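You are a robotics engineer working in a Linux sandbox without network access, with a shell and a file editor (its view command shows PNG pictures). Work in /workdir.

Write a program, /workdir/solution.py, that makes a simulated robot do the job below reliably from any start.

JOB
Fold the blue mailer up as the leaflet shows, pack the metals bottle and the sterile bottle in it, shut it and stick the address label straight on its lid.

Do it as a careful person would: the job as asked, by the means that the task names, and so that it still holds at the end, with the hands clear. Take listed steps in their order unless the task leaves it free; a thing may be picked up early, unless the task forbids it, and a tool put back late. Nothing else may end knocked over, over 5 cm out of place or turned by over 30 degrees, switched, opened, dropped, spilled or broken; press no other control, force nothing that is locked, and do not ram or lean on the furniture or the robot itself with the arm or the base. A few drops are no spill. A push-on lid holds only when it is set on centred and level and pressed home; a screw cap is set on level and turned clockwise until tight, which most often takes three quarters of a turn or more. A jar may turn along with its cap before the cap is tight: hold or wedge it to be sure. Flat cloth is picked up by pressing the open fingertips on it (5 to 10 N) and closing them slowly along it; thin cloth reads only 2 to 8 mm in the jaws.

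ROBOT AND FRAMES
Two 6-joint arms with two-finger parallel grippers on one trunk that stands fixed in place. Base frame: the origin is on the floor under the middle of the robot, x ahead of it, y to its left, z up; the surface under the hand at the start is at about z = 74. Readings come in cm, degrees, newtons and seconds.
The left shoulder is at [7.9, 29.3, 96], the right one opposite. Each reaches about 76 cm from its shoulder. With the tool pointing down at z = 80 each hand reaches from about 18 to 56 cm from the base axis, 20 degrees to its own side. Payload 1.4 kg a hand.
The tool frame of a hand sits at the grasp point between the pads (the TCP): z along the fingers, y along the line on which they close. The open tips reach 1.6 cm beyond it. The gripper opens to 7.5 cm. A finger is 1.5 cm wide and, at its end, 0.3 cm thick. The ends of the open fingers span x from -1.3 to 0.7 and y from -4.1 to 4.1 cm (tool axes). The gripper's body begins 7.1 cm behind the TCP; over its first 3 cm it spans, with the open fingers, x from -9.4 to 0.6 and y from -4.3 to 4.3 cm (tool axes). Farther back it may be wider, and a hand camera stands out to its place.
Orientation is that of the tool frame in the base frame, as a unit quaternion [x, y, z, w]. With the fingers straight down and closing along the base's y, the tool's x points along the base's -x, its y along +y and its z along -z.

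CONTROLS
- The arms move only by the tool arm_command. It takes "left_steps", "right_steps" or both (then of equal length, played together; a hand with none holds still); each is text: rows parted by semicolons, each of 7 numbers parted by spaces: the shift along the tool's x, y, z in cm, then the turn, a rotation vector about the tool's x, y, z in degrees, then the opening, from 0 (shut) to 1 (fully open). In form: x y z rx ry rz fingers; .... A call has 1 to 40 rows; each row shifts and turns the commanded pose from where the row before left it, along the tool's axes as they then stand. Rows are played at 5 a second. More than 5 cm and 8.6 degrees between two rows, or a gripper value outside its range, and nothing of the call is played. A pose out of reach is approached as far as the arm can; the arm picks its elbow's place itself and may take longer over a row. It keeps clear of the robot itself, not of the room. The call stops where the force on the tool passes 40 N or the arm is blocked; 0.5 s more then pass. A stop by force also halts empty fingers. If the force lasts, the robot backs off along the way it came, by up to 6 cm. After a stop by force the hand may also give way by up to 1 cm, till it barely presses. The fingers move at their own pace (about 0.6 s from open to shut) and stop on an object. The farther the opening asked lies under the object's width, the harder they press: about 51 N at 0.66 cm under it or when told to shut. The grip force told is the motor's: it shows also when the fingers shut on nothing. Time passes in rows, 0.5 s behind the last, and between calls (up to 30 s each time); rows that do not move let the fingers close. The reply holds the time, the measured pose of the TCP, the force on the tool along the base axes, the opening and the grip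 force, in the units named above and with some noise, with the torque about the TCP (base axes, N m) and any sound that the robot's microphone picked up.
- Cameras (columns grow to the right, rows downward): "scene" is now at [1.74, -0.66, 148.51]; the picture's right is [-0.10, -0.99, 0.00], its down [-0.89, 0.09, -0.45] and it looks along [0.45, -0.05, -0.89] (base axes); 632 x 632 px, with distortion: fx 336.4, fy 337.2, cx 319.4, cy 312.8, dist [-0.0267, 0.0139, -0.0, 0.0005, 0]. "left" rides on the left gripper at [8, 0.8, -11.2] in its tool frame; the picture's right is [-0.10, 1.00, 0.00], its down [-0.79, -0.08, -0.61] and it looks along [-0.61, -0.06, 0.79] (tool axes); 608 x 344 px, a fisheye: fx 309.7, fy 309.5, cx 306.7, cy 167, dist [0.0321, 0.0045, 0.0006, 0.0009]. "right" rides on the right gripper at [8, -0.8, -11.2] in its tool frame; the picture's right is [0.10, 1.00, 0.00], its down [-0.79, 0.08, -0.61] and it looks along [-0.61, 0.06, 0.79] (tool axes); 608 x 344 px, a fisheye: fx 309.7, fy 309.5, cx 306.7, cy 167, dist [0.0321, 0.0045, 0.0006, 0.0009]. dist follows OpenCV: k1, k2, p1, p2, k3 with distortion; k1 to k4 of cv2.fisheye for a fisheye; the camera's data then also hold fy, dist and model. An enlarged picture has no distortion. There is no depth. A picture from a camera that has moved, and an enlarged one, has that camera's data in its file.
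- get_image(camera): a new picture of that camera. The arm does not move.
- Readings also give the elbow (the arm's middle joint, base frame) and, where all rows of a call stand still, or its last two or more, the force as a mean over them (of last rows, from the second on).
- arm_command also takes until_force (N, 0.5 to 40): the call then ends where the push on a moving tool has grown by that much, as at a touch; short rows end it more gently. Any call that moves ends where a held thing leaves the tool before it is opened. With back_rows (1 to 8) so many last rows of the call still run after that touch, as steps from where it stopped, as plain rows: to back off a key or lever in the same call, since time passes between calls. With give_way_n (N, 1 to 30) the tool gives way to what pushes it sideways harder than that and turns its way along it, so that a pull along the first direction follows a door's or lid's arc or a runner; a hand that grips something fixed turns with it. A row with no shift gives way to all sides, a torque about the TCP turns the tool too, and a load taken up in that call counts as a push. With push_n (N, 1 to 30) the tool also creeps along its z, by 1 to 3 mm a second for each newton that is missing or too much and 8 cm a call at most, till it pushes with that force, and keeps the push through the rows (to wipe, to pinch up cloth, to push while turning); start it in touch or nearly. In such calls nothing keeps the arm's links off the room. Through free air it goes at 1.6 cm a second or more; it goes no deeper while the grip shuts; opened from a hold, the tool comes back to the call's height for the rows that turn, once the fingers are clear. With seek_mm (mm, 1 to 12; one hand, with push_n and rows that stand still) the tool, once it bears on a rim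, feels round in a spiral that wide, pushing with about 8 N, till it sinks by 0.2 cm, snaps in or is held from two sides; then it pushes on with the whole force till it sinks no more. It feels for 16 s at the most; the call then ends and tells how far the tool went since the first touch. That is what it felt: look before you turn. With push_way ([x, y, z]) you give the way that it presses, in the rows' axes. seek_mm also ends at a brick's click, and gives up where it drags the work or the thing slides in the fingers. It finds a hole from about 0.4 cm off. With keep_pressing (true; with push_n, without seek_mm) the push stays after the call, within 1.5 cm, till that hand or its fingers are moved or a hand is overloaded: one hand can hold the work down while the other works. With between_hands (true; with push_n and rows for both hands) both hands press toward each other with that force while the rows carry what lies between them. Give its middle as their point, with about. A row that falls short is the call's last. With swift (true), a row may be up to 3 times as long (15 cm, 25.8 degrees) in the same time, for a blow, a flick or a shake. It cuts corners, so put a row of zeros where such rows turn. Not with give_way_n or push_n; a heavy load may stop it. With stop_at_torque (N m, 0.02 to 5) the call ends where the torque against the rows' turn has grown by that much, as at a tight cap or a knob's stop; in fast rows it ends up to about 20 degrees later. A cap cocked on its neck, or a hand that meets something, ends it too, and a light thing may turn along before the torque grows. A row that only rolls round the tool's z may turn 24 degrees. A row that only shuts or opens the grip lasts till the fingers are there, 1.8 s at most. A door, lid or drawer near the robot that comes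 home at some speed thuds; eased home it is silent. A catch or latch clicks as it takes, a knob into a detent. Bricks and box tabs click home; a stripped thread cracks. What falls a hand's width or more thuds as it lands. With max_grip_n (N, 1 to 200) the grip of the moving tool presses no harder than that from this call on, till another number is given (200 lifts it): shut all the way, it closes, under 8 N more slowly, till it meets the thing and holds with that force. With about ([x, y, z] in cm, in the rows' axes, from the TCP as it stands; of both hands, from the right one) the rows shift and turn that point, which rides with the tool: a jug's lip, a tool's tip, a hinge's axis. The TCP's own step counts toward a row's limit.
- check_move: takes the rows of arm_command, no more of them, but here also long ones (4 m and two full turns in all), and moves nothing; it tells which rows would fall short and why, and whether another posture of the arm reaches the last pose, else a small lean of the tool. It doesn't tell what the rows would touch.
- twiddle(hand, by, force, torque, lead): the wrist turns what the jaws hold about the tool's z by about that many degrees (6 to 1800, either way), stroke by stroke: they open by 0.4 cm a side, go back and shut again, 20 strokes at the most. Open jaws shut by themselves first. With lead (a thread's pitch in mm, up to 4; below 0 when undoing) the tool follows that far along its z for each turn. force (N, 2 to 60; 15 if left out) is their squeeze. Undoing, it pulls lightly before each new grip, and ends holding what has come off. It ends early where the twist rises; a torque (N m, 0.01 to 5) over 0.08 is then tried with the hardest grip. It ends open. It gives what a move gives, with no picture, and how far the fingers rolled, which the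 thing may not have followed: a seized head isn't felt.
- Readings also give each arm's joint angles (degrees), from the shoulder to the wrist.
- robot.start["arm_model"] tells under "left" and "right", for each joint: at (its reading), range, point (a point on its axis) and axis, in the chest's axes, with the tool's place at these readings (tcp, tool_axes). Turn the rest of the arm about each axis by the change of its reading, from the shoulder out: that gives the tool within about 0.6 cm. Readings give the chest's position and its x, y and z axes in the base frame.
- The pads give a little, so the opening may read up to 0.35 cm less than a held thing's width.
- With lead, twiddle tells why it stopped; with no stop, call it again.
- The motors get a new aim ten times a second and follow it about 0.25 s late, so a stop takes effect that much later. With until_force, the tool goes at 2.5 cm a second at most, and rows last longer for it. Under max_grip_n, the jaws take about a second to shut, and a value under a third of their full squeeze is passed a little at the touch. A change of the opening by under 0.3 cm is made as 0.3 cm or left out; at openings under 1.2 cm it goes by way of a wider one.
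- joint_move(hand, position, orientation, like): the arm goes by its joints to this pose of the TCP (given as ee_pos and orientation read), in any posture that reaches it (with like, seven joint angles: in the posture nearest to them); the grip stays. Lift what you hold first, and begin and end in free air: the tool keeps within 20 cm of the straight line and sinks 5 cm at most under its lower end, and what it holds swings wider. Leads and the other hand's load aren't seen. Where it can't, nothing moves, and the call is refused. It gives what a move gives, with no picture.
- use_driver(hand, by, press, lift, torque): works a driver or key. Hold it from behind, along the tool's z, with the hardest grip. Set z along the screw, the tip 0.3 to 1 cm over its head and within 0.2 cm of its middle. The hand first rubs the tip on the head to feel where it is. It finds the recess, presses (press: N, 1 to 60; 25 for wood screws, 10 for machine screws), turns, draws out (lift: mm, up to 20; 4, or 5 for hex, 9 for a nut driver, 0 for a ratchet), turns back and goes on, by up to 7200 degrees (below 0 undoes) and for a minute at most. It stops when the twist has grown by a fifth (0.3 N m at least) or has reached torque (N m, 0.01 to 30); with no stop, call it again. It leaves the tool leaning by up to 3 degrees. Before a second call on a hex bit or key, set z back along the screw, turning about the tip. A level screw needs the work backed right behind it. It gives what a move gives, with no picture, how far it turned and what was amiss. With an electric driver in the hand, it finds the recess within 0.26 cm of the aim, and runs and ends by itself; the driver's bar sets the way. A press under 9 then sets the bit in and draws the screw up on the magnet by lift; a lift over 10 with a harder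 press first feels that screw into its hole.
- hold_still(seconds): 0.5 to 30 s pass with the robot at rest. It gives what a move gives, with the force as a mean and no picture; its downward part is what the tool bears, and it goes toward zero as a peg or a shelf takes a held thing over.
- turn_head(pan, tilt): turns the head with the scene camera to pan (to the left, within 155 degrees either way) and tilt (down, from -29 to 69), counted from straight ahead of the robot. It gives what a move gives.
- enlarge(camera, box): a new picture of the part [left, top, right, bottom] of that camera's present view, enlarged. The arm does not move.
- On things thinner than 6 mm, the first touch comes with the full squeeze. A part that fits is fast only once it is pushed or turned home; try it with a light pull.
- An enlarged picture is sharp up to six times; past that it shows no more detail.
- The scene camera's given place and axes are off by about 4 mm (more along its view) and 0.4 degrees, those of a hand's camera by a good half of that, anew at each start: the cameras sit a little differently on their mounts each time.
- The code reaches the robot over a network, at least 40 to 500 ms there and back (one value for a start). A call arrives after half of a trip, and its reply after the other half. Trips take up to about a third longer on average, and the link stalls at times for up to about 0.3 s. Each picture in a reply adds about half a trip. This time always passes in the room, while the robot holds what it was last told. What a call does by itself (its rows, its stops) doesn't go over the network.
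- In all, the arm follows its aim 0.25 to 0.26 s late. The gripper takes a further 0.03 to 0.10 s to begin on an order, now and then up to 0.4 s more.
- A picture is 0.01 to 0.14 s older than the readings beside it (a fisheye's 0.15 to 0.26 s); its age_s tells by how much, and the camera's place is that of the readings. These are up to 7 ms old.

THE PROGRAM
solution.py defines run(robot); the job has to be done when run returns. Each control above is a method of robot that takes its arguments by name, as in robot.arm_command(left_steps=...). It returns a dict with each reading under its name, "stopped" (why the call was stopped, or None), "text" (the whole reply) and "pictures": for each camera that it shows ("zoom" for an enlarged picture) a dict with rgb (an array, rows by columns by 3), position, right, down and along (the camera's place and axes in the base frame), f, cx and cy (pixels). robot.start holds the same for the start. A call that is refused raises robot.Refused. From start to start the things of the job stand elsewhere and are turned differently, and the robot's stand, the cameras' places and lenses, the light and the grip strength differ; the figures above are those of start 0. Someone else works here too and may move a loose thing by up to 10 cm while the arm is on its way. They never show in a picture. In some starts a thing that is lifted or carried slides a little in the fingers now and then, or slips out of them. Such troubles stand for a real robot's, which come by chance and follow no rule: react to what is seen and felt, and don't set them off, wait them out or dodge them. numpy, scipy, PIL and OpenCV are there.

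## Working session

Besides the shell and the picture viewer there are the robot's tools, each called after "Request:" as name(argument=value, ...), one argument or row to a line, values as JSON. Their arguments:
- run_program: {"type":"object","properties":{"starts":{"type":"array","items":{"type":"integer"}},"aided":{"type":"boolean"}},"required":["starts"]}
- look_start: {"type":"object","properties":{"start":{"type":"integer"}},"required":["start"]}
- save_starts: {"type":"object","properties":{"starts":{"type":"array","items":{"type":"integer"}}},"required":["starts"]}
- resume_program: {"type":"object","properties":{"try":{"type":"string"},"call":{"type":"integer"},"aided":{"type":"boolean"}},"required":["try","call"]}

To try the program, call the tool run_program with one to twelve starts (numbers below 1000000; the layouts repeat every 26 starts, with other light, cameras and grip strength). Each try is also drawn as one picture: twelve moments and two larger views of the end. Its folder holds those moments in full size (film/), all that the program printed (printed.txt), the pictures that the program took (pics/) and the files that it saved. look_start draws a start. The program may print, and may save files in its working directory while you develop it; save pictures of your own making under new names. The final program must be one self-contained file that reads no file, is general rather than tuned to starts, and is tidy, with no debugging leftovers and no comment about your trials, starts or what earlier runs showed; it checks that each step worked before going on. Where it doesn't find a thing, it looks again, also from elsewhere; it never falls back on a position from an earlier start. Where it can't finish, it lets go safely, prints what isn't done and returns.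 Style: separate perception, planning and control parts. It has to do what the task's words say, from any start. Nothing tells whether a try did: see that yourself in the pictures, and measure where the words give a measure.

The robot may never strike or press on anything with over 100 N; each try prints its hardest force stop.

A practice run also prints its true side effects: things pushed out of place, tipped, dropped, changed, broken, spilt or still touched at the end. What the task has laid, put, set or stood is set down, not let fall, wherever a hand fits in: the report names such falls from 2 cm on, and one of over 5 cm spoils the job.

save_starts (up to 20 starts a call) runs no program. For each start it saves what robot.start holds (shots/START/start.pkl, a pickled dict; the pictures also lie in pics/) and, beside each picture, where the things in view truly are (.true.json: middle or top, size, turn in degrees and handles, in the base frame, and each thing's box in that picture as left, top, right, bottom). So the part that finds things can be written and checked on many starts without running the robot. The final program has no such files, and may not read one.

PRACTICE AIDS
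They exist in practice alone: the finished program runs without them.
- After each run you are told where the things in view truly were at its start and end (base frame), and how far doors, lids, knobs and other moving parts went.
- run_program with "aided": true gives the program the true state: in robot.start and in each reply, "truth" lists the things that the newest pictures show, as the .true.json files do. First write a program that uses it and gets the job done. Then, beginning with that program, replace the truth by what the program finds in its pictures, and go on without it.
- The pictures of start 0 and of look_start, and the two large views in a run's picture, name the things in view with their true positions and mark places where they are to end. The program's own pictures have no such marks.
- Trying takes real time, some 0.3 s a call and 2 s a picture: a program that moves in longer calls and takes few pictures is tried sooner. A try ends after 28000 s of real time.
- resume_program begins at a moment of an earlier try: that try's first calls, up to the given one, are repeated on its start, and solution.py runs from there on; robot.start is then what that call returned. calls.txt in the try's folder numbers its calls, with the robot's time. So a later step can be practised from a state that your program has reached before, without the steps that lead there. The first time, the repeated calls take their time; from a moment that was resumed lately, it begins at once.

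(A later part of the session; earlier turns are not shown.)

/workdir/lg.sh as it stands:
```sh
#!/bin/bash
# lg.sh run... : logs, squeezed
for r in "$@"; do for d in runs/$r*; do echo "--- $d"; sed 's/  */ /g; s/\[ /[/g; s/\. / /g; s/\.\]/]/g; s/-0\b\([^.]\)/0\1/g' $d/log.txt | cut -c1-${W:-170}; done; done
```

```bash
cd /workdir; W=200 ./lg.sh 109 | tail -130
```

```text
 slide#574-584 4/4 -> [38 6 -90]
 look#587 (37.5 6.1 -99)d[-0.4 0.5]+0 ov0.97 RBE=77(87)
 prise#587-596 right 33
 RESET 597 right [-0.6 8.3 -4.6 6.8 1.3 -2.4]
 look#599 (38.4 7.0 -99)d[-0.4 0.6]+0 ov0.96 RBE=77(87) RT=1(-8) RI=0(11)
 prise#599-608 right 37
 RESET 609 right [-0.6 6.6 -4 5.5 0.5 -1.7]
 look#611 (38.7 8.5 -98)d[-0.5 0.6]+0 ov0.96 RI=-0
 prise#611-620 right 37
 RESET 621 right [-0.1 4.3 -2.7 4.2 0.5 -1.4]
 look#623 (39.2 9.5 -97)d[-0.4 0.6]0 ov0.97 RT=-1(-8) RI=5(13)
 prise#623-632 right 37
 look#635 (39.5 10.4 -97)d[-0.4 0.6]0 ov0.96 RBE=77(87) RT=-1(-7) RI=10(17)
 642 L[-4.3 0.2 1.2]5.5/0 F[1 0 16] R[20.7 1 7.1]0.0/43 F[-1 1 3] | [0.4 0.5] -1 LI=88 LO=90 LT=91 RI=10
 RESET 642 right [-0.7 -0.6 -0.1 4.2 0.3 -1.7]
 644 L[-4.3 0.2 1.2]5.5/0 F[1 1 16] R[21.5 0.7 1.5]0.0/43 F[0 -1 3] | [0.4 0.5] -1 LI=88 LO=90 LT=91 RI=10
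 645 L[-4.3 0.2 1.2]5.5/0 F[2 1 15] R[21.5 0.4 0.2]0.0/43 F[2 -3 8] | [0.4 0.5] -1 LI=88 LO=90 LT=91 RI=10
 646 L[-4.3 0.2 1.2]5.5/0 F[1 0 17] R[21.6 0.4 1.2]0.0/43 F[0 1 -4] | [0.4 0.5] -1 LI=88 LO=90 LT=91 RI=10
 647 L[-4.3 0.2 1.2]5.5/0 F[1 1 15] R[21.5 0.3 0.6]0.0/44 F[2 -1 2] | [0.4 0.5] -1 LI=88 LO=90 LT=91 RI=10
 648 L[-4.3 0.2 1.2]5.5/0 F[1 0 15] R[18.2 0.7 0.7]0.0/43 F[3 -1 2] | [0.3 0.4] -1 LI=88 LO=90 LT=91 RI=18 RO=3 RT=3
 649 L[-4.3 0.2 1.2]5.5/0 F[1 0 15] R[15.6 0.7 1 ]0.0/43 F[2 -1 -3] | [0.3 0.4] -1 LI=88 LO=89 LT=91 RI=32 RO=8 RT=11
 650 L[-4.3 0.2 1.2]5.5/0 F[1 1 16] R[14 0.2 1.2]0.0/43 F[5 0 -4] | [0.3 0.4] -1 LI=88 LO=89 LT=91 RI=28 RO=22 RT=10
 651 L[-4.3 0.2 1.2]5.5/0 F[0 1 16] R[12.3 0.3 2.7]0.0/43 F[2 -1 -3] | [0.3 0.4] -1 LI=88 LO=89 LT=91 RI=14 RO=48
 652 L[-4.4 0.2 1.2]5.5/0 F[1 0 16] R[10.3 0.4 3.6]0.0/44 F[2 0 -3] | [0.3 0.4] -1 LI=88 LO=89 LT=91 RI=14 RO=81
 653 L[-4.4 0.2 1.2]5.5/0 F[0 0 16] R[12.3 0.1 7.8]0.0/43 F[-1 -1 -3] | [0.3 0.4] -1 LI=88 LO=89 LT=91 RI=14 RO=67 RT=2
 654 L[-4.4 0.2 1.2]5.5/0 F[1 0 16] R[15 0.6 5.5]7.5/0 F[-1 0 3] | [0.3 0.4] -1 LI=88 LO=89 LT=91 RI=18 RO=65 RT=3
 655 L[-4.4 0.2 1.2]5.5/0 F[1 1 16] R[12.5 0.1 5.9]7.5/0 F[2 -2 3] | [0.3 0.4] -1 LI=88 LO=89 LT=91 RI=18 RO=79 RT=4
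 656 L[-4.4 0.2 1.2]5.5/0 F[1 0 16] R[10.2 -0.5 5.2]6.3/0 F[3 -1 2] | [0.3 0.4] -1 LI=88 LO=89 LT=91 RI=20 RO=90 RT=5
 657 L[-4.4 0.2 1.2]5.5/0 F[1 0 16] R[9.2 -0.7 4.8]5.1/0 F[4 -2 3] | [0.3 0.4] -1 LI=88 LO=89 LT=91 RI=34 RO=90 RT=16
 658 L[-4.4 0.2 1.2]5.5/0 F[1 -1 16] R[8.1 -0.8 4.6]4.5/1 F[1 1 -1] | [0.3 0.4] -1 LI=88 LO=89 LT=91 RI=36 RO=90 RT=43
 659 L[-4.4 0.2 1.2]5.5/0 F[2 0 17] R[8.6 -1.4 3.3]3.5/1 F[2 0 3] | [0.3 0.4] -1 LI=88 LO=89 LT=91 RI=38 RO=86 RT=84
 660 L[-4.4 0.2 1.2]5.5/0 F[1 0 16] R[8.8 -1.7 2.5]1.9/0 F[3 -1 2] | [0.3 0.4] -1 LI=88 LO=89 LT=91 RI=55 RO=89 RT=101
 661 L[-4.4 0.2 1.2]5.5/0 F[2 0 16] R[8.8 -1.8 2.4]1.4/8 F[3 -2 5] | [0.3 0.4] -1 LI=88 LO=89 LT=91 RI=62 RO=89 RT=101
 662 L[-4.4 0.2 1.2]5.5/0 F[2 0 15] R[8.8 -1.8 2.4]1.4/9 F[-1 -1 7] | [0.3 0.4] -1 LI=88 LO=89 LT=91 RI=62 RO=89 RT=100
 663 L[-4.4 0.2 1.2]5.5/0 F[0 1 17] R[8.7 -1.8 2.5]2.0/1 F[-4 2 -1] | [0.3 0.4] -1 LI=88 LO=89 LT=91 RI=56 RO=89 RT=96
 664 L[-4.4 0.2 1.2]5.5/0 F[1 0 17] R[8.1 -1.4 3.2]3.6/1 F[-2 1 -1] | [0.3 0.4] -1 LI=88 LO=89 LT=91 RI=43 RO=89 RT=76
 665 L[-4.4 0.2 1.2]5.5/0 F[0 0 16] R[8.2 0.1 4 ]4.3/0 F[0 0 0] | [0.3 0.4] -1 LI=88 LO=89 LT=91 RI=34 RO=90 RT=58
 666 L[-4.4 0.2 1.2]5.5/0 F[1 0 15] R[9 1.7 4.4]3.5/0 F[2 -2 3] | [0.3 0.4] -1 LI=88 LO=89 LT=91 RI=34 RO=87 RT=58
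 667 L[-4.4 0.2 1.2]5.5/0 F[1 0 16] R[9.1 1.6 3.5]3.5/0 F[2 -1 5] | [0.3 0.4] -1 LI=88 LO=89 LT=91 RI=40 RO=81 RT=75
 668 L[-4.4 0.2 1.2]5.5/0 F[0 1 14] R[8.9 1.6 3.6]3.5/3 F[2 -1 9] | [0.3 0.4] -1 LI=88 LO=89 LT=91 RI=44 RO=81 RT=73
 STOP 669 stopped in row 5 (right hand): the arm was blocked (hand on something outside); the commanded pose is now the 
 669 L[-4.3 0.5 1.3]5.5/0 F[0 -2 5] R[8.6 2.1 4.6]3.5/1 F[0 0 1] | [0.3 0.4] -1 LI=88 LO=89 LT=91 RI=46 RO=81 RT=72
 670 L[-4.4 0 1.1]5.5/0 F[-1 2 18] R[8.6 2.1 4.7]3.5/1 F[0 1 1] | [0.3 0.4] -1 LI=88 LO=89 LT=91 RI=45 RO=81 RT=72
 !raise_side#641-670: stopped in row 5 (right hand): the arm was blocked (hand on something outside); 
 look#677 (39.4 11.7 -100)d[-0.5 0.6]+0 ov0.97 RFE=86(78) RO=51 RT=57(27) RI=33(68)
 slide#677-685 6/6 -> [39 2 -100]
 look#688 (39.6 5.3 -99)d[-0.4 0.6]+0 ov0.97 RT=57(25) RI=33(66)
 695 L[-4.3 -0.2 1.2]5.4/0 F[3 2 17] R[21.7 0 6 ]0.0/41 F[1 1 3] | [0.4 0.5] 0 LI=88 LO=89 LT=91 RI=33 RO=47? RT=57
 696 L[-4.3 -0.2 1.2]5.4/0 F[1 2 17] R[21.7 0 1.4]0.0/41 F[0 -1 3] | [0.4 0.5] 0 LI=88 LO=89 LT=91 RI=33 RO=47 RT=57
 697 L[-4.3 -0.2 1.2]5.4/0 F[0 3 15] R[21.7 -0.1 0.1]0.0/41 F[4 -2 10] | [0.4 0.5] 0 LI=88 LO=89 LT=91 RI=33? RO=47 RT=57
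 698 L[-4.3 -0.2 1.2]5.4/0 F[1 1 17] R[21.7 -0.1 1 ]0.0/41 F[-1 1 -3] | [0.4 0.5] 0 LI=88 LO=89 LT=91 RI=33? RO=47 RT=57
 699 L[-4.3 -0.2 1.2]5.4/0 F[1 1 17] R[21.9 0 0.1]0.0/41 F[1 0 3] | [0.4 0.5] 0 LI=88 LO=89 LT=91 RI=33? RO=47 RT=57
 STOP 700 stopped in row 5 (right hand): the force on the tool passed its limit at 40 N (the readings are from after the
 700 L[-4.1 0.2 1.4]5.4/0 F[-1 -1 5] R[20.1 0.1 0.5]0.0/0 F[0 1 -1] | [0.4 0.5] 0 LI=88 LO=89 LT=91 RI=33 RO=47 RT=57
 701 L[-4.3 -0.3 1.2]5.5/0 F[1 3 17] R[20.1 0 0.4]0.0/0 F[-1 0 -1] | [0.4 0.5] 0 LI=88 LO=89 LT=91 RI=33 RO=47 RT=57
 !raise_side#694-701: stopped in row 5 (right hand): the force on the tool passed its limit at 40 N (t
 look#708 (39.4 5.8 -100)d[-0.4 0.6]0 ov0.97 RO=47 RT=56(26) RI=33(66)
 slide#708-716 3/3 -> [39 6 -90]
 look#718 (39.4 5.8 -100)d[-0.4 0.6]0 ov0.97 RT=56(26) RI=33(66)
 725 L[-4.4 -0.4 1.1]5.5/0 F[2 3 16] R[21.8 0.4 5.9]0.0/43 F[-1 0 2] | [0.3 0.5] 0 LI=88 LO=89 LT=91 RI=33 RO=47? RT=56
 726 L[-4.4 -0.4 1.1]5.5/0 F[3 4 17] R[21.8 0.4 1.3]0.0/43 F[-1 -2 3] | [0.3 0.5] 0 LI=88 LO=89 LT=91 RI=33 RO=47 RT=56
 727 L[-4.4 -0.4 1.1]5.5/0 F[4 3 16] R[21.7 0.3 0.1]0.0/43 F[8 -3 12] | [0.3 0.5] 0 LI=88 LO=89 LT=91 RI=33? RO=47 RT=56
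 728 L[-4.4 -0.4 1.1]5.5/0 F[4 4 17] R[21.7 0.3 0.9]0.0/43 F[1 0 -3] | [0.3 0.5] 0 LI=88 LO=89 LT=91 RI=33? RO=47 RT=56
 729 L[-4.4 -0.4 1.1]5.5/0 F[4 3 17] R[22 0.4 0.1]0.0/43 F[1 -1 3] | [0.3 0.5] 0 LI=88 LO=89 LT=91 RI=33? RO=47 RT=56
 730 L[-4.4 -0.4 1.1]5.5/0 F[2 2 16] R[18.5 0.7 0.2]0.0/43 F[1 0 1] | [0.3 0.5] 0 LI=88 LO=89 LT=91 RI=33 RO=47 RT=56
 731 L[-4.4 -0.4 1.1]5.5/0 F[2 2 16] R[15.3 0.4 0.7]0.0/43 F[1 -2 -2] | [0.3 0.5] 0 LI=88 LO=89 LT=91 RI=33 RO=47 RT=56
 732 L[-4.4 -0.4 1.1]5.5/0 F[3 4 16] R[13.4 0.6 1.9]0.0/44 F[2 0 -3] | [0.3 0.5] 0 LI=88 LO=89 LT=91 RI=33 RO=47 RT=56
 733 L[-4.4 -0.4 1.1]5.5/0 F[3 3 16] R[11.6 0.4 2.9]0.0/43 F[2 0 -4] | [0.3 0.5] 0 LI=88 LO=89 LT=91 RI=33 RO=59 RT=56
 734 L[-4.4 -0.4 1.1]5.5/0 F[2 2 16] R[10.7 0.4 3.2]0.0/43 F[1 1 -4] | [0.3 0.5] 0 LI=88 LO=89 LT=91 RI=33 RO=74 RT=56
 735 L[-4.5 -0.4 1.1]5.5/0 F[2 3 16] R[12.3 0.1 7.5]0.0/43 F[-1 0 -3] | [0.3 0.5] 0 LI=88 LO=89 LT=91 RI=33 RO=51 RT=56
 736 L[-4.5 -0.4 1.1]5.5/0 F[3 3 16] R[15.3 0.5 5.1]7.5/0 F[0 1 3] | [0.3 0.5] 0 LI=88 LO=89 LT=91 RI=33 RO=50 RT=56
 737 L[-4.5 -0.4 1.1]5.5/0 F[3 3 16] R[12.6 -0.1 5.3]7.5/0 F[2 -2 2] | [0.3 0.5] 0 LI=88 LO=89 LT=91 RI=33 RO=50 RT=56
 738 L[-4.5 -0.4 1.1]5.5/0 F[4 2 17] R[10.2 -0.5 5.4]6.3/0 F[1 -1 3] | [0.3 0.5] 0 LI=88 LO=89 LT=91 RI=33 RO=50 RT=56
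 739 L[-4.5 -0.4 1.1]5.5/0 F[3 2 17] R[9.4 -1.1 4.3]5.1/0 F[3 -2 2] | [0.3 0.5] 0 LI=88 LO=89 LT=91 RI=37 RO=57 RT=65
 740 L[-4.5 -0.4 1.1]5.5/0 F[2 2 17] R[8.8 -1.2 3.8]4.5/0 F[1 1 -2] | [0.3 0.5] 0 LI=88 LO=89 LT=91 RI=39 RO=69 RT=72
 741 L[-4.5 -0.4 1.1]5.5/0 F[2 3 16] R[8.3 -1.3 3.7]3.5/9 F[5 -2 5] | [0.3 0.5] 0 LI=88 LO=90 LT=91 RI=71 RO=82 RT=45
 742 L[-4.5 -0.4 1.1]5.5/0 F[2 3 16] R[8 -1.3 3.8]3.2/8 F[6 -4 12] | [0.3 0.5] 0 LI=88 LO=90 LT=91 RI=88 RO=88 RT=29
 743 L[-4.5 -0.4 1.1]5.5/0 F[2 3 16] R[8 -1.2 3.7]3.2/7 F[6 -5 18] | [0.2 0.4] 0 LI=88 LO=90 LT=91 RI=100 RO=90 RT=19
 744 L[-4.5 -0.4 1.1]5.5/0 F[2 1 17] R[8 -1.2 3.6]3.2/6 F[2 -4 14] | [0.2 0.4] 0 LI=88 LO=90 LT=91 RI=98 RO=90 RT=22
 745 L[-4.5 -0.4 1.1]5.5/0 F[3 2 16] R[13 -0.2 5 ]7.5/0 F[-1 -1 -4] | [0.2 0.4] 0 LI=88 LO=90 LT=91 RI=60 RO=51 RT=42
 !raise_side#724-745: the side wall does not fold double
 look#752 (39.2 6.5 -102)d[-0.4 0.5]0 ov0.97 RFE=86(78) RO=51 RT=42(31) RI=60(72)
 slide#752-760 3/3 -> [39 7 -90]
 look#762 (39.2 6.5 -102)d[-0.4 0.6]+0 ov0.96 RFE=86(78) RT=42(31) RI=60(72)
 769 L[-4.5 -0.3 1.1]5.5/0 F[2 2 16] R[21.9 0.3 6.1]0.0/43 F[0 0 4] | [0.3 0.5] 0 LI=88 LO=90 LT=91 RI=60 RO=51? RT=42
 770 L[-4.5 -0.3 1.1]5.5/0 F[1 2 16] R[21.8 0.3 1.4]0.0/44 F[1 -1 3] | [0.3 0.5] 0 LI=88 LO=90 LT=91 RI=60? RO=51 RT=42
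 771 L[-4.5 -0.2 1.1]5.5/0 F[1 2 15] R[21.8 0.3 0.1]0.0/43 F[6 -2 11] | [0.3 0.5] 0 LI=88 LO=90 LT=91 RI=60? RO=51 RT=42
 772 L[-4.5 -0.2 1.1]5.5/0 F[2 2 16] R[21.8 0.2 0.9]0.0/43 F[1 1 -4] | [0.3 0.5] 0 LI=88 LO=90 LT=91 RI=60? RO=51 RT=42
 773 L[-4.5 -0.2 1.1]5.5/0 F[2 3 15] R[21.8 0.1 0.3]0.0/43 F[2 0 3] | [0.3 0.5] 0 LI=88 LO=90 LT=91 RI=60? RO=51 RT=42
 774 L[-4.4 -0.2 1.2]5.5/0 F[1 2 15] R[18.6 0.6 0.3]0.0/44 F[2 0 3] | [0.3 0.5] 0 LI=88 LO=90 LT=91 RI=60 RO=51 RT=42
 775 L[-4.4 -0.2 1.2]5.5/0 F[2 2 15] R[15.3 0.3 0.8]0.0/43 F[1 -1 -4] | [0.3 0.5] 0 LI=88 LO=90 LT=91 RI=60 RO=51 RT=42
 776 L[-4.4 -0.2 1.2]5.5/0 F[2 3 16] R[13.4 0.7 1.9]0.0/43 F[1 0 -4] | [0.3 0.5] 0 LI=88 LO=90 LT=91 RI=60 RO=51 RT=42
 777 L[-4.4 -0.2 1.2]5.5/0 F[1 3 14] R[11.5 0.5 3.1]0.0/43 F[1 1 -4] | [0.3 0.5] 0 LI=88 LO=90 LT=91 RI=60 RO=61 RT=42
 778 L[-4.4 -0.2 1.2]5.5/0 F[1 3 16] R[10.7 0.3 3.1]0.0/42 F[2 0 -4] | [0.3 0.5] 0 LI=88 LO=90 LT=91 RI=60 RO=74 RT=42
 779 L[-4.4 -0.2 1.2]5.5/0 F[2 3 16] R[12.4 0.1 7.5]0.0/44 F[0 -1 -3] | [0.3 0.5] 0 LI=88 LO=90 LT=91 RI=60 RO=51 RT=42
 780 L[-4.4 -0.2 1.2]5.5/0 F[1 3 16] R[15.2 0.3 5 ]7.5/0 F[-1 -1 3] | [0.3 0.5] 0 LI=88 LO=90 LT=91 RI=60 RO=51 RT=42
 781 L[-4.4 -0.2 1.2]5.5/0 F[2 3 16] R[12.7 -0.1 5.5]7.5/0 F[3 -1 2] | [0.3 0.5] 0 LI=88 LO=90 LT=91 RI=60 RO=51 RT=42
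 782 L[-4.4 -0.2 1.2]5.5/0 F[1 2 16] R[10.1 -0.7 5.2]6.3/0 F[2 -2 2] | [0.3 0.5] 0 LI=89 LO=90 LT=91 RI=60 RO=51 RT=42
 783 L[-4.4 -0.2 1.2]5.5/0 F[2 2 14] R[9.5 -1.1 4.2]5.1/1 F[3 -1 2] | [0.3 0.5] 0 LI=89 LO=90 LT=91 RI=63 RO=55 RT=44
 784 L[-4.4 -0.2 1.2]5.5/0 F[2 2 16] R[8.9 -1 3.9]4.4/1 F[1 1 -2] | [0.3 0.5] 0 LI=89 LO=90 LT=91 RI=67 RO=66 RT=48
 STOP 785 stopped in row 6 (right hand): the held thing left the tool; the commanded pose is now the measured one
 785 L[-4.3 0.2 1.4]5.5/0 F[-1 -1 4] R[8.5 -1.2 3.5]3.3/0 F[-1 0 0] | [0.3 0.5] 0 LI=89 LO=90 LT=91 RI=75 RO=82 RT=50
 786 L[-4.4 -0.1 1.2]5.5/0 F[0 1 17] R[8.4 -1.3 3.5]3.3/0 F[2 0 1] | [0.3 0.5] 0 LI=89 LO=90 LT=91 RI=75 RO=82 RT=50
 787 L[-4.4 -0.1 1.2]5.5/0 F[1 -1 17] R[8.6 -1.6 2.9]2.0/1 F[4 -1 2] | [0.3 0.5] 0 LI=89 LO=90 LT=91 RI=88 RO=88 RT=62
 788 L[-4.4 -0.1 1.2]5.5/0 F[1 0 18] R[8.9 -1.7 2.3]1.2/0 F[4 0 2] | [0.3 0.5] 0 LI=89 LO=90 LT=91 RI=98 RO=89 RT=72
 789 L[-4.4 -0.1 1.2]5.5/0 F[1 -1 17] R[9 -1.7 2.2]1.0/7 F[-1 -1 6] | [0.3 0.5] 0 LI=89 LO=90 LT=91 RI=102 RO=89 RT=74
 790 L[-4.4 -0.1 1.2]5.5/0 F[0 0 18] R[8.8 -1.9 2.5]2.0/0 F[-3 2 -3] | [0.3 0.5] 0 LI=89 LO=90 LT=91 RI=91 RO=88 RT=64
 791 L[-4.4 -0.1 1.2]5.5/0 F[-1 0 17] R[8.1 -1.4 3.2]3.6/1 F[-2 0 -2] | [0.3 0.5] 0 LI=89 LO=90 LT=91 RI=72 RO=87 RT=51
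 792 L[-4.4 -0.1 1.2]5.5/0 F[0 -2 18] R[8.2 0 4 ]4.5/0 F[0 -1 2] | [0.3 0.5] 0 LI=89 LO=90 LT=91 RI=60 RO=88 RT=42
 793 L[-4.4 -0.1 1.2]5.5/0 F[-1 -1 17] R[9 1.6 4.3]3.6/0 F[2 -1 3] | [0.2 0.5] 0 LI=89 LO=90 LT=91 RI=60 RO=85 RT=34
 794 L[-4.4 -0.1 1.2]5.5/0 F[-1 0 17] R[9.1 1.5 3.4]3.6/1 F[1 0 5] | [0.2 0.5] 0 LI=89 LO=90 LT=91 RI=68 RO=79 RT=52
 795 L[-4.4 -0.1 1.2]5.5/0 F[0 0 17] R[9 1.6 3.5]3.6/4 F[-1 -1 10] | [0.2 0.5] 0 LI=89 LO=90 LT=91 RI=68 RO=79 RT=52
 796 L[-4.4 -0.1 1.2]5.5/0 F[0 0 16] R[9 1.6 3.7]3.7/8 F[-1 1 19] | [0.2 0.5] 0 LI=89 LO=90 LT=91 RI=68 RO=79 RT=53
 797 L[-4.4 -0.1 1.2]5.5/0 F[-1 0 18] R[8.9 1.6 3.7]3.7/8 F[-2 0 15] | [0.2 0.5] 0 LI=89 LO=90 LT=91 RI=68 RO=80 RT=53
 798 L[-4.4 -0.1 1.2]5.5/0 F[1 -1 18] R[8.9 1.6 3.6]3.6/3 F[-2 1 2] | [0.2 0.5] 0 LI=89 LO=90 LT=91 RI=68 RO=80 RT=53
 800 L[8.1 -3.8 9 ]4.8/0 F[-3 -3 -1] R[9 1.6 3.6]3.6/2 F[-2 0 4] | [0.2 0.5] 0 LI=89? LO=90? LT=90 RI=68 RO=80 RT=53
 801 L[8.7 -2.8 4.2]3.6/0 F[-2 -5 11] R[9 1.6 3.6]3.6/4 F[-2 0 4] | [0.5 0.3] 1 LI=89? LO=90? LT=90? RI=108 RO=84 RT=21
 802 L[8.6 -2.5 3 ]3.6/0 F[0 1 2] R[9.4 1.4 3.8]3.6/0 F[-2 0 -4] | [0.7 0.8] 0 LI=89? LO=90? LT=90? RI=91 RO=86 RT=50
 803 L[9.4 -2.5 2.1]1.7/0 F[-3 -2 2] R[9.4 1.3 3.9]3.6/0 F[-1 0 -5] | [0.6 0.5] 2 LI=89? LO=90? LT=90? RI=98 RO=90 RT=71
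 804 L[9.3 -2.5 2.1]0.8/9 F[-2 -3 2] R[9.4 1.4 4 ]3.6/0 F[-1 0 -4] | [0.3 0.4] 2 LI=89? LO=90? LT=90? RI=109 RO=90 RT=71
 805 L[8.8 -2.3 2.5]0.6/44 F[1 1 10] R[9.4 1.4 4 ]3.6/0 F[-2 0 -4] | [-0.4 0.6] 2 LI=89? LO=90? LT=90? RI=114 RO=90 RT=66
 806 L[8.8 -2.2 2.5]0.6/44 F[1 1 11] R[9.7 1.3 2.4]3.5/0 F[7 1 18] | [-0.4 0.6] 1 LI=89 LO=90? LT=90? RI=114 RO=90 RT=66
 807 L[8.7 -2.2 2.4]0.6/44 F[3 1 11] R[9.6 1.2 2.7]3.4/0 F[4 0 19] | [-0.4 0.6] 1 LI=89 LO=90? LT=90? RI=114 RO=90 RT=66
 808 L[8.7 -2.2 2.4]0.6/44 F[0 1 12] R[9.5 1.4 3.1]3.4/0 F[5 1 18] | [-0.4 0.6] 1 LI=89 LO=90? LT=90? RI=114 RO=90 RT=66
 809 L[9.5 -3.1 2 ]3.6/0 F[-1 0 0] R[9.9 1.1 2.1]3.5/0 F[5 0 1] | [0.6 -2.6] 19 LI=89 LO=90? LT=90? RI=93 RO=88 RT=62
 810 L[8.4 -6.6 10.2]3.6/0 F[2 4 -1] R[9.7 1 2.2]3.6/0 F[1 -1 -1] | [-1.9 -3.9] 19 LI=89? LO=90? LT=90 RI=64 RO=56 RT=42
 811 L[8.4 -6.6 10.2]3.6/0 F[2 4 -1] R[16 1.5 8.3]3.6/0 F[-2 1 -4] | [-2.7 -3.8] 21 LI=89? LO=90? LT=90 RI=64 RO=52 RT=42
 lock_side#799-811 right clicks 2
 look#814 (35.6 10.6 -81)d[-0.4 0.6]0 ov0.97 RO=52? RT=42(33) RI=64(74)
GAVE UP the right wall does not lock
```

```bash
cd /workdir; wc -l p/*.py dev.py; cat p/50_job.py
```

```text
   393 p/10_geometry.py
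   478 p/20_perception.py
   746 p/30_planning.py
   245 p/40_control.py
    62 p/45_scene.py
   284 p/48_hands.py
   375 p/50_job.py
   139 dev.py
  2722 total


# ======================================================================================================
# The job
# ======================================================================================================

BOTTLES = tuple(CAP_CHANNEL)
HEAD_TILT = 62
TUCK_REST = 60


def both(parts, value):
    return {f'{hand} {part}': value for hand in HANDS for part in parts}


class Job:
    """The steps in their order. Each is checked with the cameras, and tried again if it didn't work."""

    def __init__(self, body):
        self.body, self.scene = body, Scene(body)
        self.hands, self.bench = Hands(body, self.scene), self.scene.bench
        self.chains = {hand: arm.chain for hand, arm in body.arms.items()}

    @property
    def mailer(self):
        return self.scene.mailer

    @property
    def angles(self):
        return self.scene.mailer.angles

    def expect(self, angles):
        self.scene.mailer = self.mailer.folded(angles)

    def steps(self):
        return {'finding the things': self.survey,
                'laying the blank square': self.lay_out,
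                'checking the arms against the blank': self.calibrate,
                'raising the front and back walls': self.raise_walls,
                'turning the ears in': self.fold_ears,
                'rolling the side walls': self.roll_sides,
                'folding the wings and the tuck flap': self.fold_lid_flaps,
                'packing the bottles': self.pack,
                'shutting the lid': self.shut,
                'sticking the label on': self.stick_label}

    def run(self):
        left = self.steps()
        try:
            for name, step in self.steps().items():
                step()
                del left[name]
        except Trouble as trouble:
            print(f'Stopped because {trouble}. Not done: {", ".join(left)}.')
            self.hands.withdraw()
        with contextlib.suppress(Trouble):
            self.hands.park()

    # ---- What the steps share ----

    def insist(self, fault, work, look, done, passable=None, tries=4):
        """Works and looks till the work is done; after the last try a passable result will do."""
        for _ in range(tries):
            if done():
                return
            try:
                work()
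            except Trouble:
                self.hands.withdraw()
            look()
        if not (passable or done)():
            raise Trouble(fault)

    def look(self, ranges=None, guesses=({},)):
        self.hands.rest()
        if self.scene.look(ranges, guesses) < 0.85:
            self.hands.park()
            self.scene.mailer = self.scene.finder(self.body.overview()).search(self.mailer, 25, 60)
            if self.scene.look(ranges, guesses) < 0.7:
                raise Trouble('the mailer does not look as it should')

    def find(self, *names):
        """Looks for things; for those that aren't seen at once, again with the head turned and the arms elsewhere."""
        for out, pan in ((8, 0), (0, 14), (10, -14)):
            self.hands.park(out)
            view = self.body.turn_head(pan, HEAD_TILT)
            names = [name for name in names if not self.scene.find(view, name)]
            if not names:
                break
        if pan:
            self.body.turn_head(0, HEAD_TILT)
        if names:
            raise Trouble(f'the {names[0]} is not to be seen')

    def hand_for(self, thing):
        return 'left' if thing.origin[1] > self.mailer.origin[1] else 'right'

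    def set_aside(self, name, card):
        bottle, others = self.bench.bottles[name], self.bench.balls(name)
        balls = np.vstack([others, card_balls(self.mailer, 0.6)])
        hand = self.hand_for(bottle)
        plan = plan_carry(self.chains[hand], hand, bottle, spots_aside(hand, bottle, self.bench, others, card), ASIDE_LEANS, balls)
        if not plan:
            raise Trouble(f'the {name} is out of reach')
        self.hands.carry(name, plan)

    def clear_away(self, path, needs):
        """Sets aside the bottles that are in the way of the mailer on a path, or of the hands' aims."""
        card = np.vstack([pose.cloud()[::3] for pose in path])
        for name in [name for name, bottle in self.bench.bottles.items() if not is_inside(self.mailer, bottle)]:
            self.insist(f'the {name} is in the way', lambda: self.set_aside(name, card), lambda: self.find(name),
                        lambda: not in_the_way(self.chains, self.bench.bottles[name], card, needs), lambda: True, tries=2)

    def make_room(self, needs, hands=HANDS, from_edge=6.0):
        """Moves the mailer and the bottles as a step needs it, and gives the hand that suits the step best.

        Needs gives the aims of the step for a mailer and a leading hand.
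        """
        start = self.mailer
        square = start.moved(*start.origin[:2], FACING) if abs(wrap(start.yaw - FACING)) > 10 else start
        places = {hand: best_place(self.chains, square, self.bench, needs(square, hand), from_edge) for hand in hands}
        hand = min(hands, key=lambda each: places[each][1])
        goal = places[hand][0]
        path = straight_path(start, goal.world(MIDDLE), wrap(goal.yaw - start.yaw))
        self.clear_away(path, needs(goal, hand))
        if np.abs(goal.pose - start.pose).max() > 1:
            self.hands.slide(sliding_stroke(path), path, 10)
            self.look()
        return hand

    # ---- Getting ready ----

    def survey(self):
        self.hands.park()
        self.scene.survey_bench(self.body.turn_head(0, HEAD_TILT))
        self.find('mailer', 'label', *BOTTLES)

    def lay_out(self):
        """Turns the blank's front wall to the robot, which takes a fingertip of each hand."""
        goal = best_place(self.chains, Mailer(40, 4, FACING), self.bench, {}, FRONT_ON_TABLE)[0]

        def work():
            slip = np.clip(0.4 * wrap(FACING - self.mailer.yaw), -12, 12)
            path = turning_path(self.mailer, goal.moved(*goal.origin[:2], FACING + slip), self.bench)
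            stroke = turning_stroke(self.chains, path, self.bench)
            self.clear_away(path, stroke)
            self.hands.slide(stroke, path, 9)

        def within(turn, shift):
            return lambda: abs(wrap(self.mailer.yaw - FACING)) < turn and np.linalg.norm(self.mailer.origin - goal.origin) < shift

        self.insist('the blank does not turn', work, self.look, within(7, 5), within(20, 12), tries=10)

    def calibrate(self):
        """Finds the head camera's error, and each arm's from its camera's pictures of the flat blank."""
        self.hands.park()
        self.scene.look()
        self.scene.calibrate_head()
        for hand in HANDS:
            misfits = []
            self.insist(f'the {hand} camera does not find the blank', lambda: misfits.append(self.hands.calibrate(hand)),
                        lambda: (self.hands.park(), self.scene.look()), lambda: min(misfits, default=9) < 1.0,
                        lambda: bool(misfits), tries=3)

    # ---- Folding ----

    def prise(self, flap, creases, hands, tops, enough, least, from_edge=6.0):
        """Lifts a flat flap till its creases keep so much of a bend that a finger gets under it."""
        tops = itertools.chain(tops, itertools.repeat(tops[-1]))

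        def work():
            top = next(tops)
            hand = self.make_room(lambda mailer, each: Prising(mailer, each, flap).needs(top), hands, from_edge)
            self.hands.prise(Prising(self.mailer, hand, flap), top)

        def lifted(angle):
            return lambda: sum(self.angles[name] for name in creases) >= angle

        self.insist(f'the {creases[0]} flap does not come up', work, lambda: self.look(dict.fromkeys(creases, (0, 36))),
                    lifted(enough), lifted(least), tries=6)

    def fold_wall(self, fold, enough, least, ear_angle=None):
        """Pushes the front or the back wall round; past upright its ears meet the side flaps and bend outward."""
        name, ears = fold.panel, [f'{fold.panel} ear']

        def work():
            hand = self.make_room(fold.needs)
            other, excess = OTHER[hand], 0.0
            if name == 'front' and self.angles[name] < 30:
                excess = self.hands.touch_off(hand, self.mailer.aim((SIDE[hand] * 5.5, -2, 0), attitude(hand, *fold.keys[0][3:]), 0), CARD)
                self.hands.rest([hand])
            self.hands.pin({other: fold.pin(self.mailer, other)}, fold.force, OPEN_APPROACH)
            self.hands.push_round(fold, hand, excess)
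            self.expect({name: max(rest_after(fold.keys[-1][0]), self.angles[name])} | (both(ears, ear_angle) if ear_angle else {}))
            self.hands.rest([hand])
            self.hands.unpin([other], OPEN_APPROACH)

        ranges = {name: (0, 110)} | both(ears, (-60, 30)) | ({'lid': (-18, 30)} | both(['wing'], (-18, 42)) if name == 'back' else {})
        self.insist(f'the {name} wall does not stay up', work, lambda: self.look(ranges),
                    lambda: self.angles[name] >= enough, lambda: self.angles[name] >= least)

    def raise_walls(self):
        self.prise('front', ['front'], HANDS, (25, 37), 13, 9, FRONT_ON_TABLE)
        if self.angles['back'] + self.angles['base'] < 14:
            hand = self.make_room(lambda mailer, each: {each: Prising(mailer, each, 'back ear').needs(34)[each]
                                                        + Prising(mailer, each, 'back').needs(49)[each]})
            self.prise('back ear', [f'{hand} back ear'], [hand], (36, 42), 9, 6)
            self.prise('back', ['back', 'base'], [hand], (49,), 14, 10)
        self.fold_wall(BACK_UP, 38, 30)
        self.fold_wall(FRONT_OVER, 83, 76, -36)
        self.fold_wall(BACK_OVER, 83, 76, -25)

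    def fold_ears(self):
        for hand in HANDS:
            self.fold_ears_of(hand)

    def fold_ears_of(self, hand):
        other, ears = OTHER[hand], {fold.name(hand): fold for fold in (BACK_EAR, FRONT_EAR)}

        def below(angle):
            return [name for name in ears if self.angles[name] < angle]

        def needs(mailer, _):
            return {hand: [aim for name in below(72) for aim in ears[name].needs(mailer, hand)[hand]], other: [base_pin(mailer, other)]}

        def work():
            self.make_room(needs, [hand])
            self.hands.pin({other: base_pin(self.mailer, other)}, 24)
            for name in below(72):
                self.hands.push_round(ears[name], hand)
                self.expect({name: 82})
            self.hands.unpin([other])

        ranges = dict.fromkeys(ears, (-30, 102)) | dict.fromkeys(('front', 'back'), (70, 100))
        self.insist(f'the {hand} ears do not stay in', work, lambda: self.look(ranges), lambda: not below(72), lambda: not below(55))

    def roll_sides(self):
        for hand in HANDS:
            self.roll_side(hand)

    def roll_side(self, hand):
        """A side wall is locked when both its tabs have clicked and it stays upright."""
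        other, creases = OTHER[hand], [f'{hand} {part}' for part in ('inner', 'top', 'outer')]
        locked, sprung, flat = (dict(zip(creases, angles)) for angles in ((90, 90, 90), (70, 30, 50), (20, 3, 0)))
        locked |= dict.fromkeys(('front', 'back', f'{hand} front ear', f'{hand} back ear'), 90)
        clicks = self.body.clicks

        def clicked():
            return self.body.clicks >= clicks + 2

        def upright():
            return self.angles[creases[2]] > 80

        def work():
            self.prise('inner', creases[:2], [hand], (33, 37), 8, 6)
            self.make_room(lambda mailer, _: SideWall(mailer, hand).needs(), [hand])
            wall = SideWall(self.mailer, hand)
            self.hands.pin({other: base_pin(self.mailer, other)}, 20)
            self.hands.raise_side(wall)
            self.expect(dict(zip(creases, (80, 40, 90))))
            self.hands.unpin([other])
            self.hands.lock_side(wall, clicked)

        def look():
            self.look({creases[2]: (0, 96)}, [locked, sprung, flat])
            if upright():
                self.expect(locked)

        self.insist(f'the {hand} wall does not lock', work, look, lambda: clicked() and upright(), upright)
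        self.expect(locked)
        self.scene.locked |= set(locked)

    def fold_lid_flaps(self):
        wings = {hand: f'{hand} wing' for hand in HANDS}

        def work():
            hand = self.make_room(lid_flap_needs)
            other, hands = OTHER[hand], self.hands
            flat = self.angles[wings[other]] < 30
            if flat:
                hands.hold_lid(other)
            else:
                hands.pin({hand: base_pin(self.mailer, hand, 2, 0)}, 20)
                hands.pinch_wing(other)
                hands.unpin([hand])
            if self.angles['tuck'] < 50:
                hands.push_round(TUCK, hand)
                self.expect({'tuck': TUCK_REST})
            hands.pinch_wing(hand)
            if flat:
                hands.let_go_of_lid(other)
                hands.pinch_wing(other)
            for each in (other, hand):
                hands.let_go_of_wing(each)
            self.expect(both(['wing'], 103))

        def folded(wing):
            return lambda: min(self.angles[name] for name in wings.values()) >= wing and self.angles['tuck'] >= 50

        self.insist("the lid's flaps do not stay in", work, self.look_at_lid, folded(85), folded(75), tries=3)

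    def look_at_lid(self):
        """The picture tells only whether the tuck flap is folded, and not how far."""
        self.look({'lid': (-18, 78)} | both(['wing'], (-30, 110)), [{'tuck': TUCK_REST}, {'tuck': 5}])
        if self.angles['tuck'] > 30:
            self.expect({'tuck': TUCK_REST})

    # ---- Packing, shutting and labelling ----

    def pack(self):
        self.find(*BOTTLES)
        hands = {self.hand_for(bottle) for bottle in self.bench.bottles.values()}

        def needs(mailer, hand):
            return {each: aims + packing_needs(mailer, each) * (each in hands) for each, aims in Shutting(mailer, hand).needs().items()}

        self.make_room(needs)
        for name in sorted(BOTTLES, key=lambda name: np.linalg.norm(self.bench.bottles[name].origin - self.mailer.origin)):
            self.insist(f'the {name} is not in the mailer', lambda: self.pack_bottle(name), lambda: (self.find(*BOTTLES), self.scene.look({'lid': (-18, 30)})),
                        lambda: is_inside(self.mailer, self.bench.bottles[name]), tries=5)
        self.bench.bottles.clear()

    def pack_bottle(self, name):
        bottle, others = self.bench.bottles[name], self.bench.loose(name)
        hand = self.hand_for(bottle)
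        slot = max((-SIDE[hand] * SLOT, SIDE[hand] * SLOT), key=lambda u: min(6, distance([self.mailer.world((u, 0, 1.5))], others)))
        plan = plan_carry(self.chains[hand], hand, bottle, spots_inside(self.mailer, hand, slot), PACKING_LEANS,
                          np.vstack([self.bench.balls(name), card_balls(self.mailer, 0.6)]))
        if plan:
            self.hands.carry(name, plan)
        else:
            self.set_aside(name, self.mailer.cloud())

    def shut(self):
        shut = {'lid': 90, 'tuck': 90} | both(['wing'], 92)

        def work():
            hand = self.make_room(lambda mailer, each: Shutting(mailer, each).needs())
            self.hands.shut(Shutting(self.mailer, hand))
            self.expect(shut)

        def look():
            self.look({}, [shut])
            if not self.scene.is_shut():
                self.expect({'lid': 45})
                self.look_at_lid()

        self.insist('the lid does not stay shut', work, look, lambda: self.angles['lid'] >= 85)

    def stick_label(self):
        self.find('label')
        hand, taken = self.hand_for(self.bench.feeder), []
        laying = LabelGrip(hand, label_grip(self.chains[hand], hand, self.bench.feeder).heading, 22)

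        def take():
            self.make_room(lambda mailer, _: laying_needs(mailer, laying), [hand])
            self.hands.take_label(label_grip(self.chains[hand], hand, self.bench.feeder))
            self.hands.travel(hand, laying.laying(label_place(self.mailer))[0])
            if not self.scene.label_near(self.bench.feeder, FEEDER_TOP):
                taken.append(hand)

        self.insist('the label does not come off its feeder', take, lambda: taken or (self.find('label'), self.look()), lambda: taken)
        if self.scene.has_moved():
            self.look()
        self.hands.lay_label(laying)
        self.hands.rest([hand])
        self.hands.rub_label(OTHER[hand])
        self.look()
        label = self.scene.label_near(label_place(self.mailer), LID_TOP)
        if not label or abs(wrap(label.yaw - self.mailer.yaw)) > 8:
            raise Trouble('the label is not seen straight on the lid')


def run(robot):
    Job(Body(robot)).run()
```

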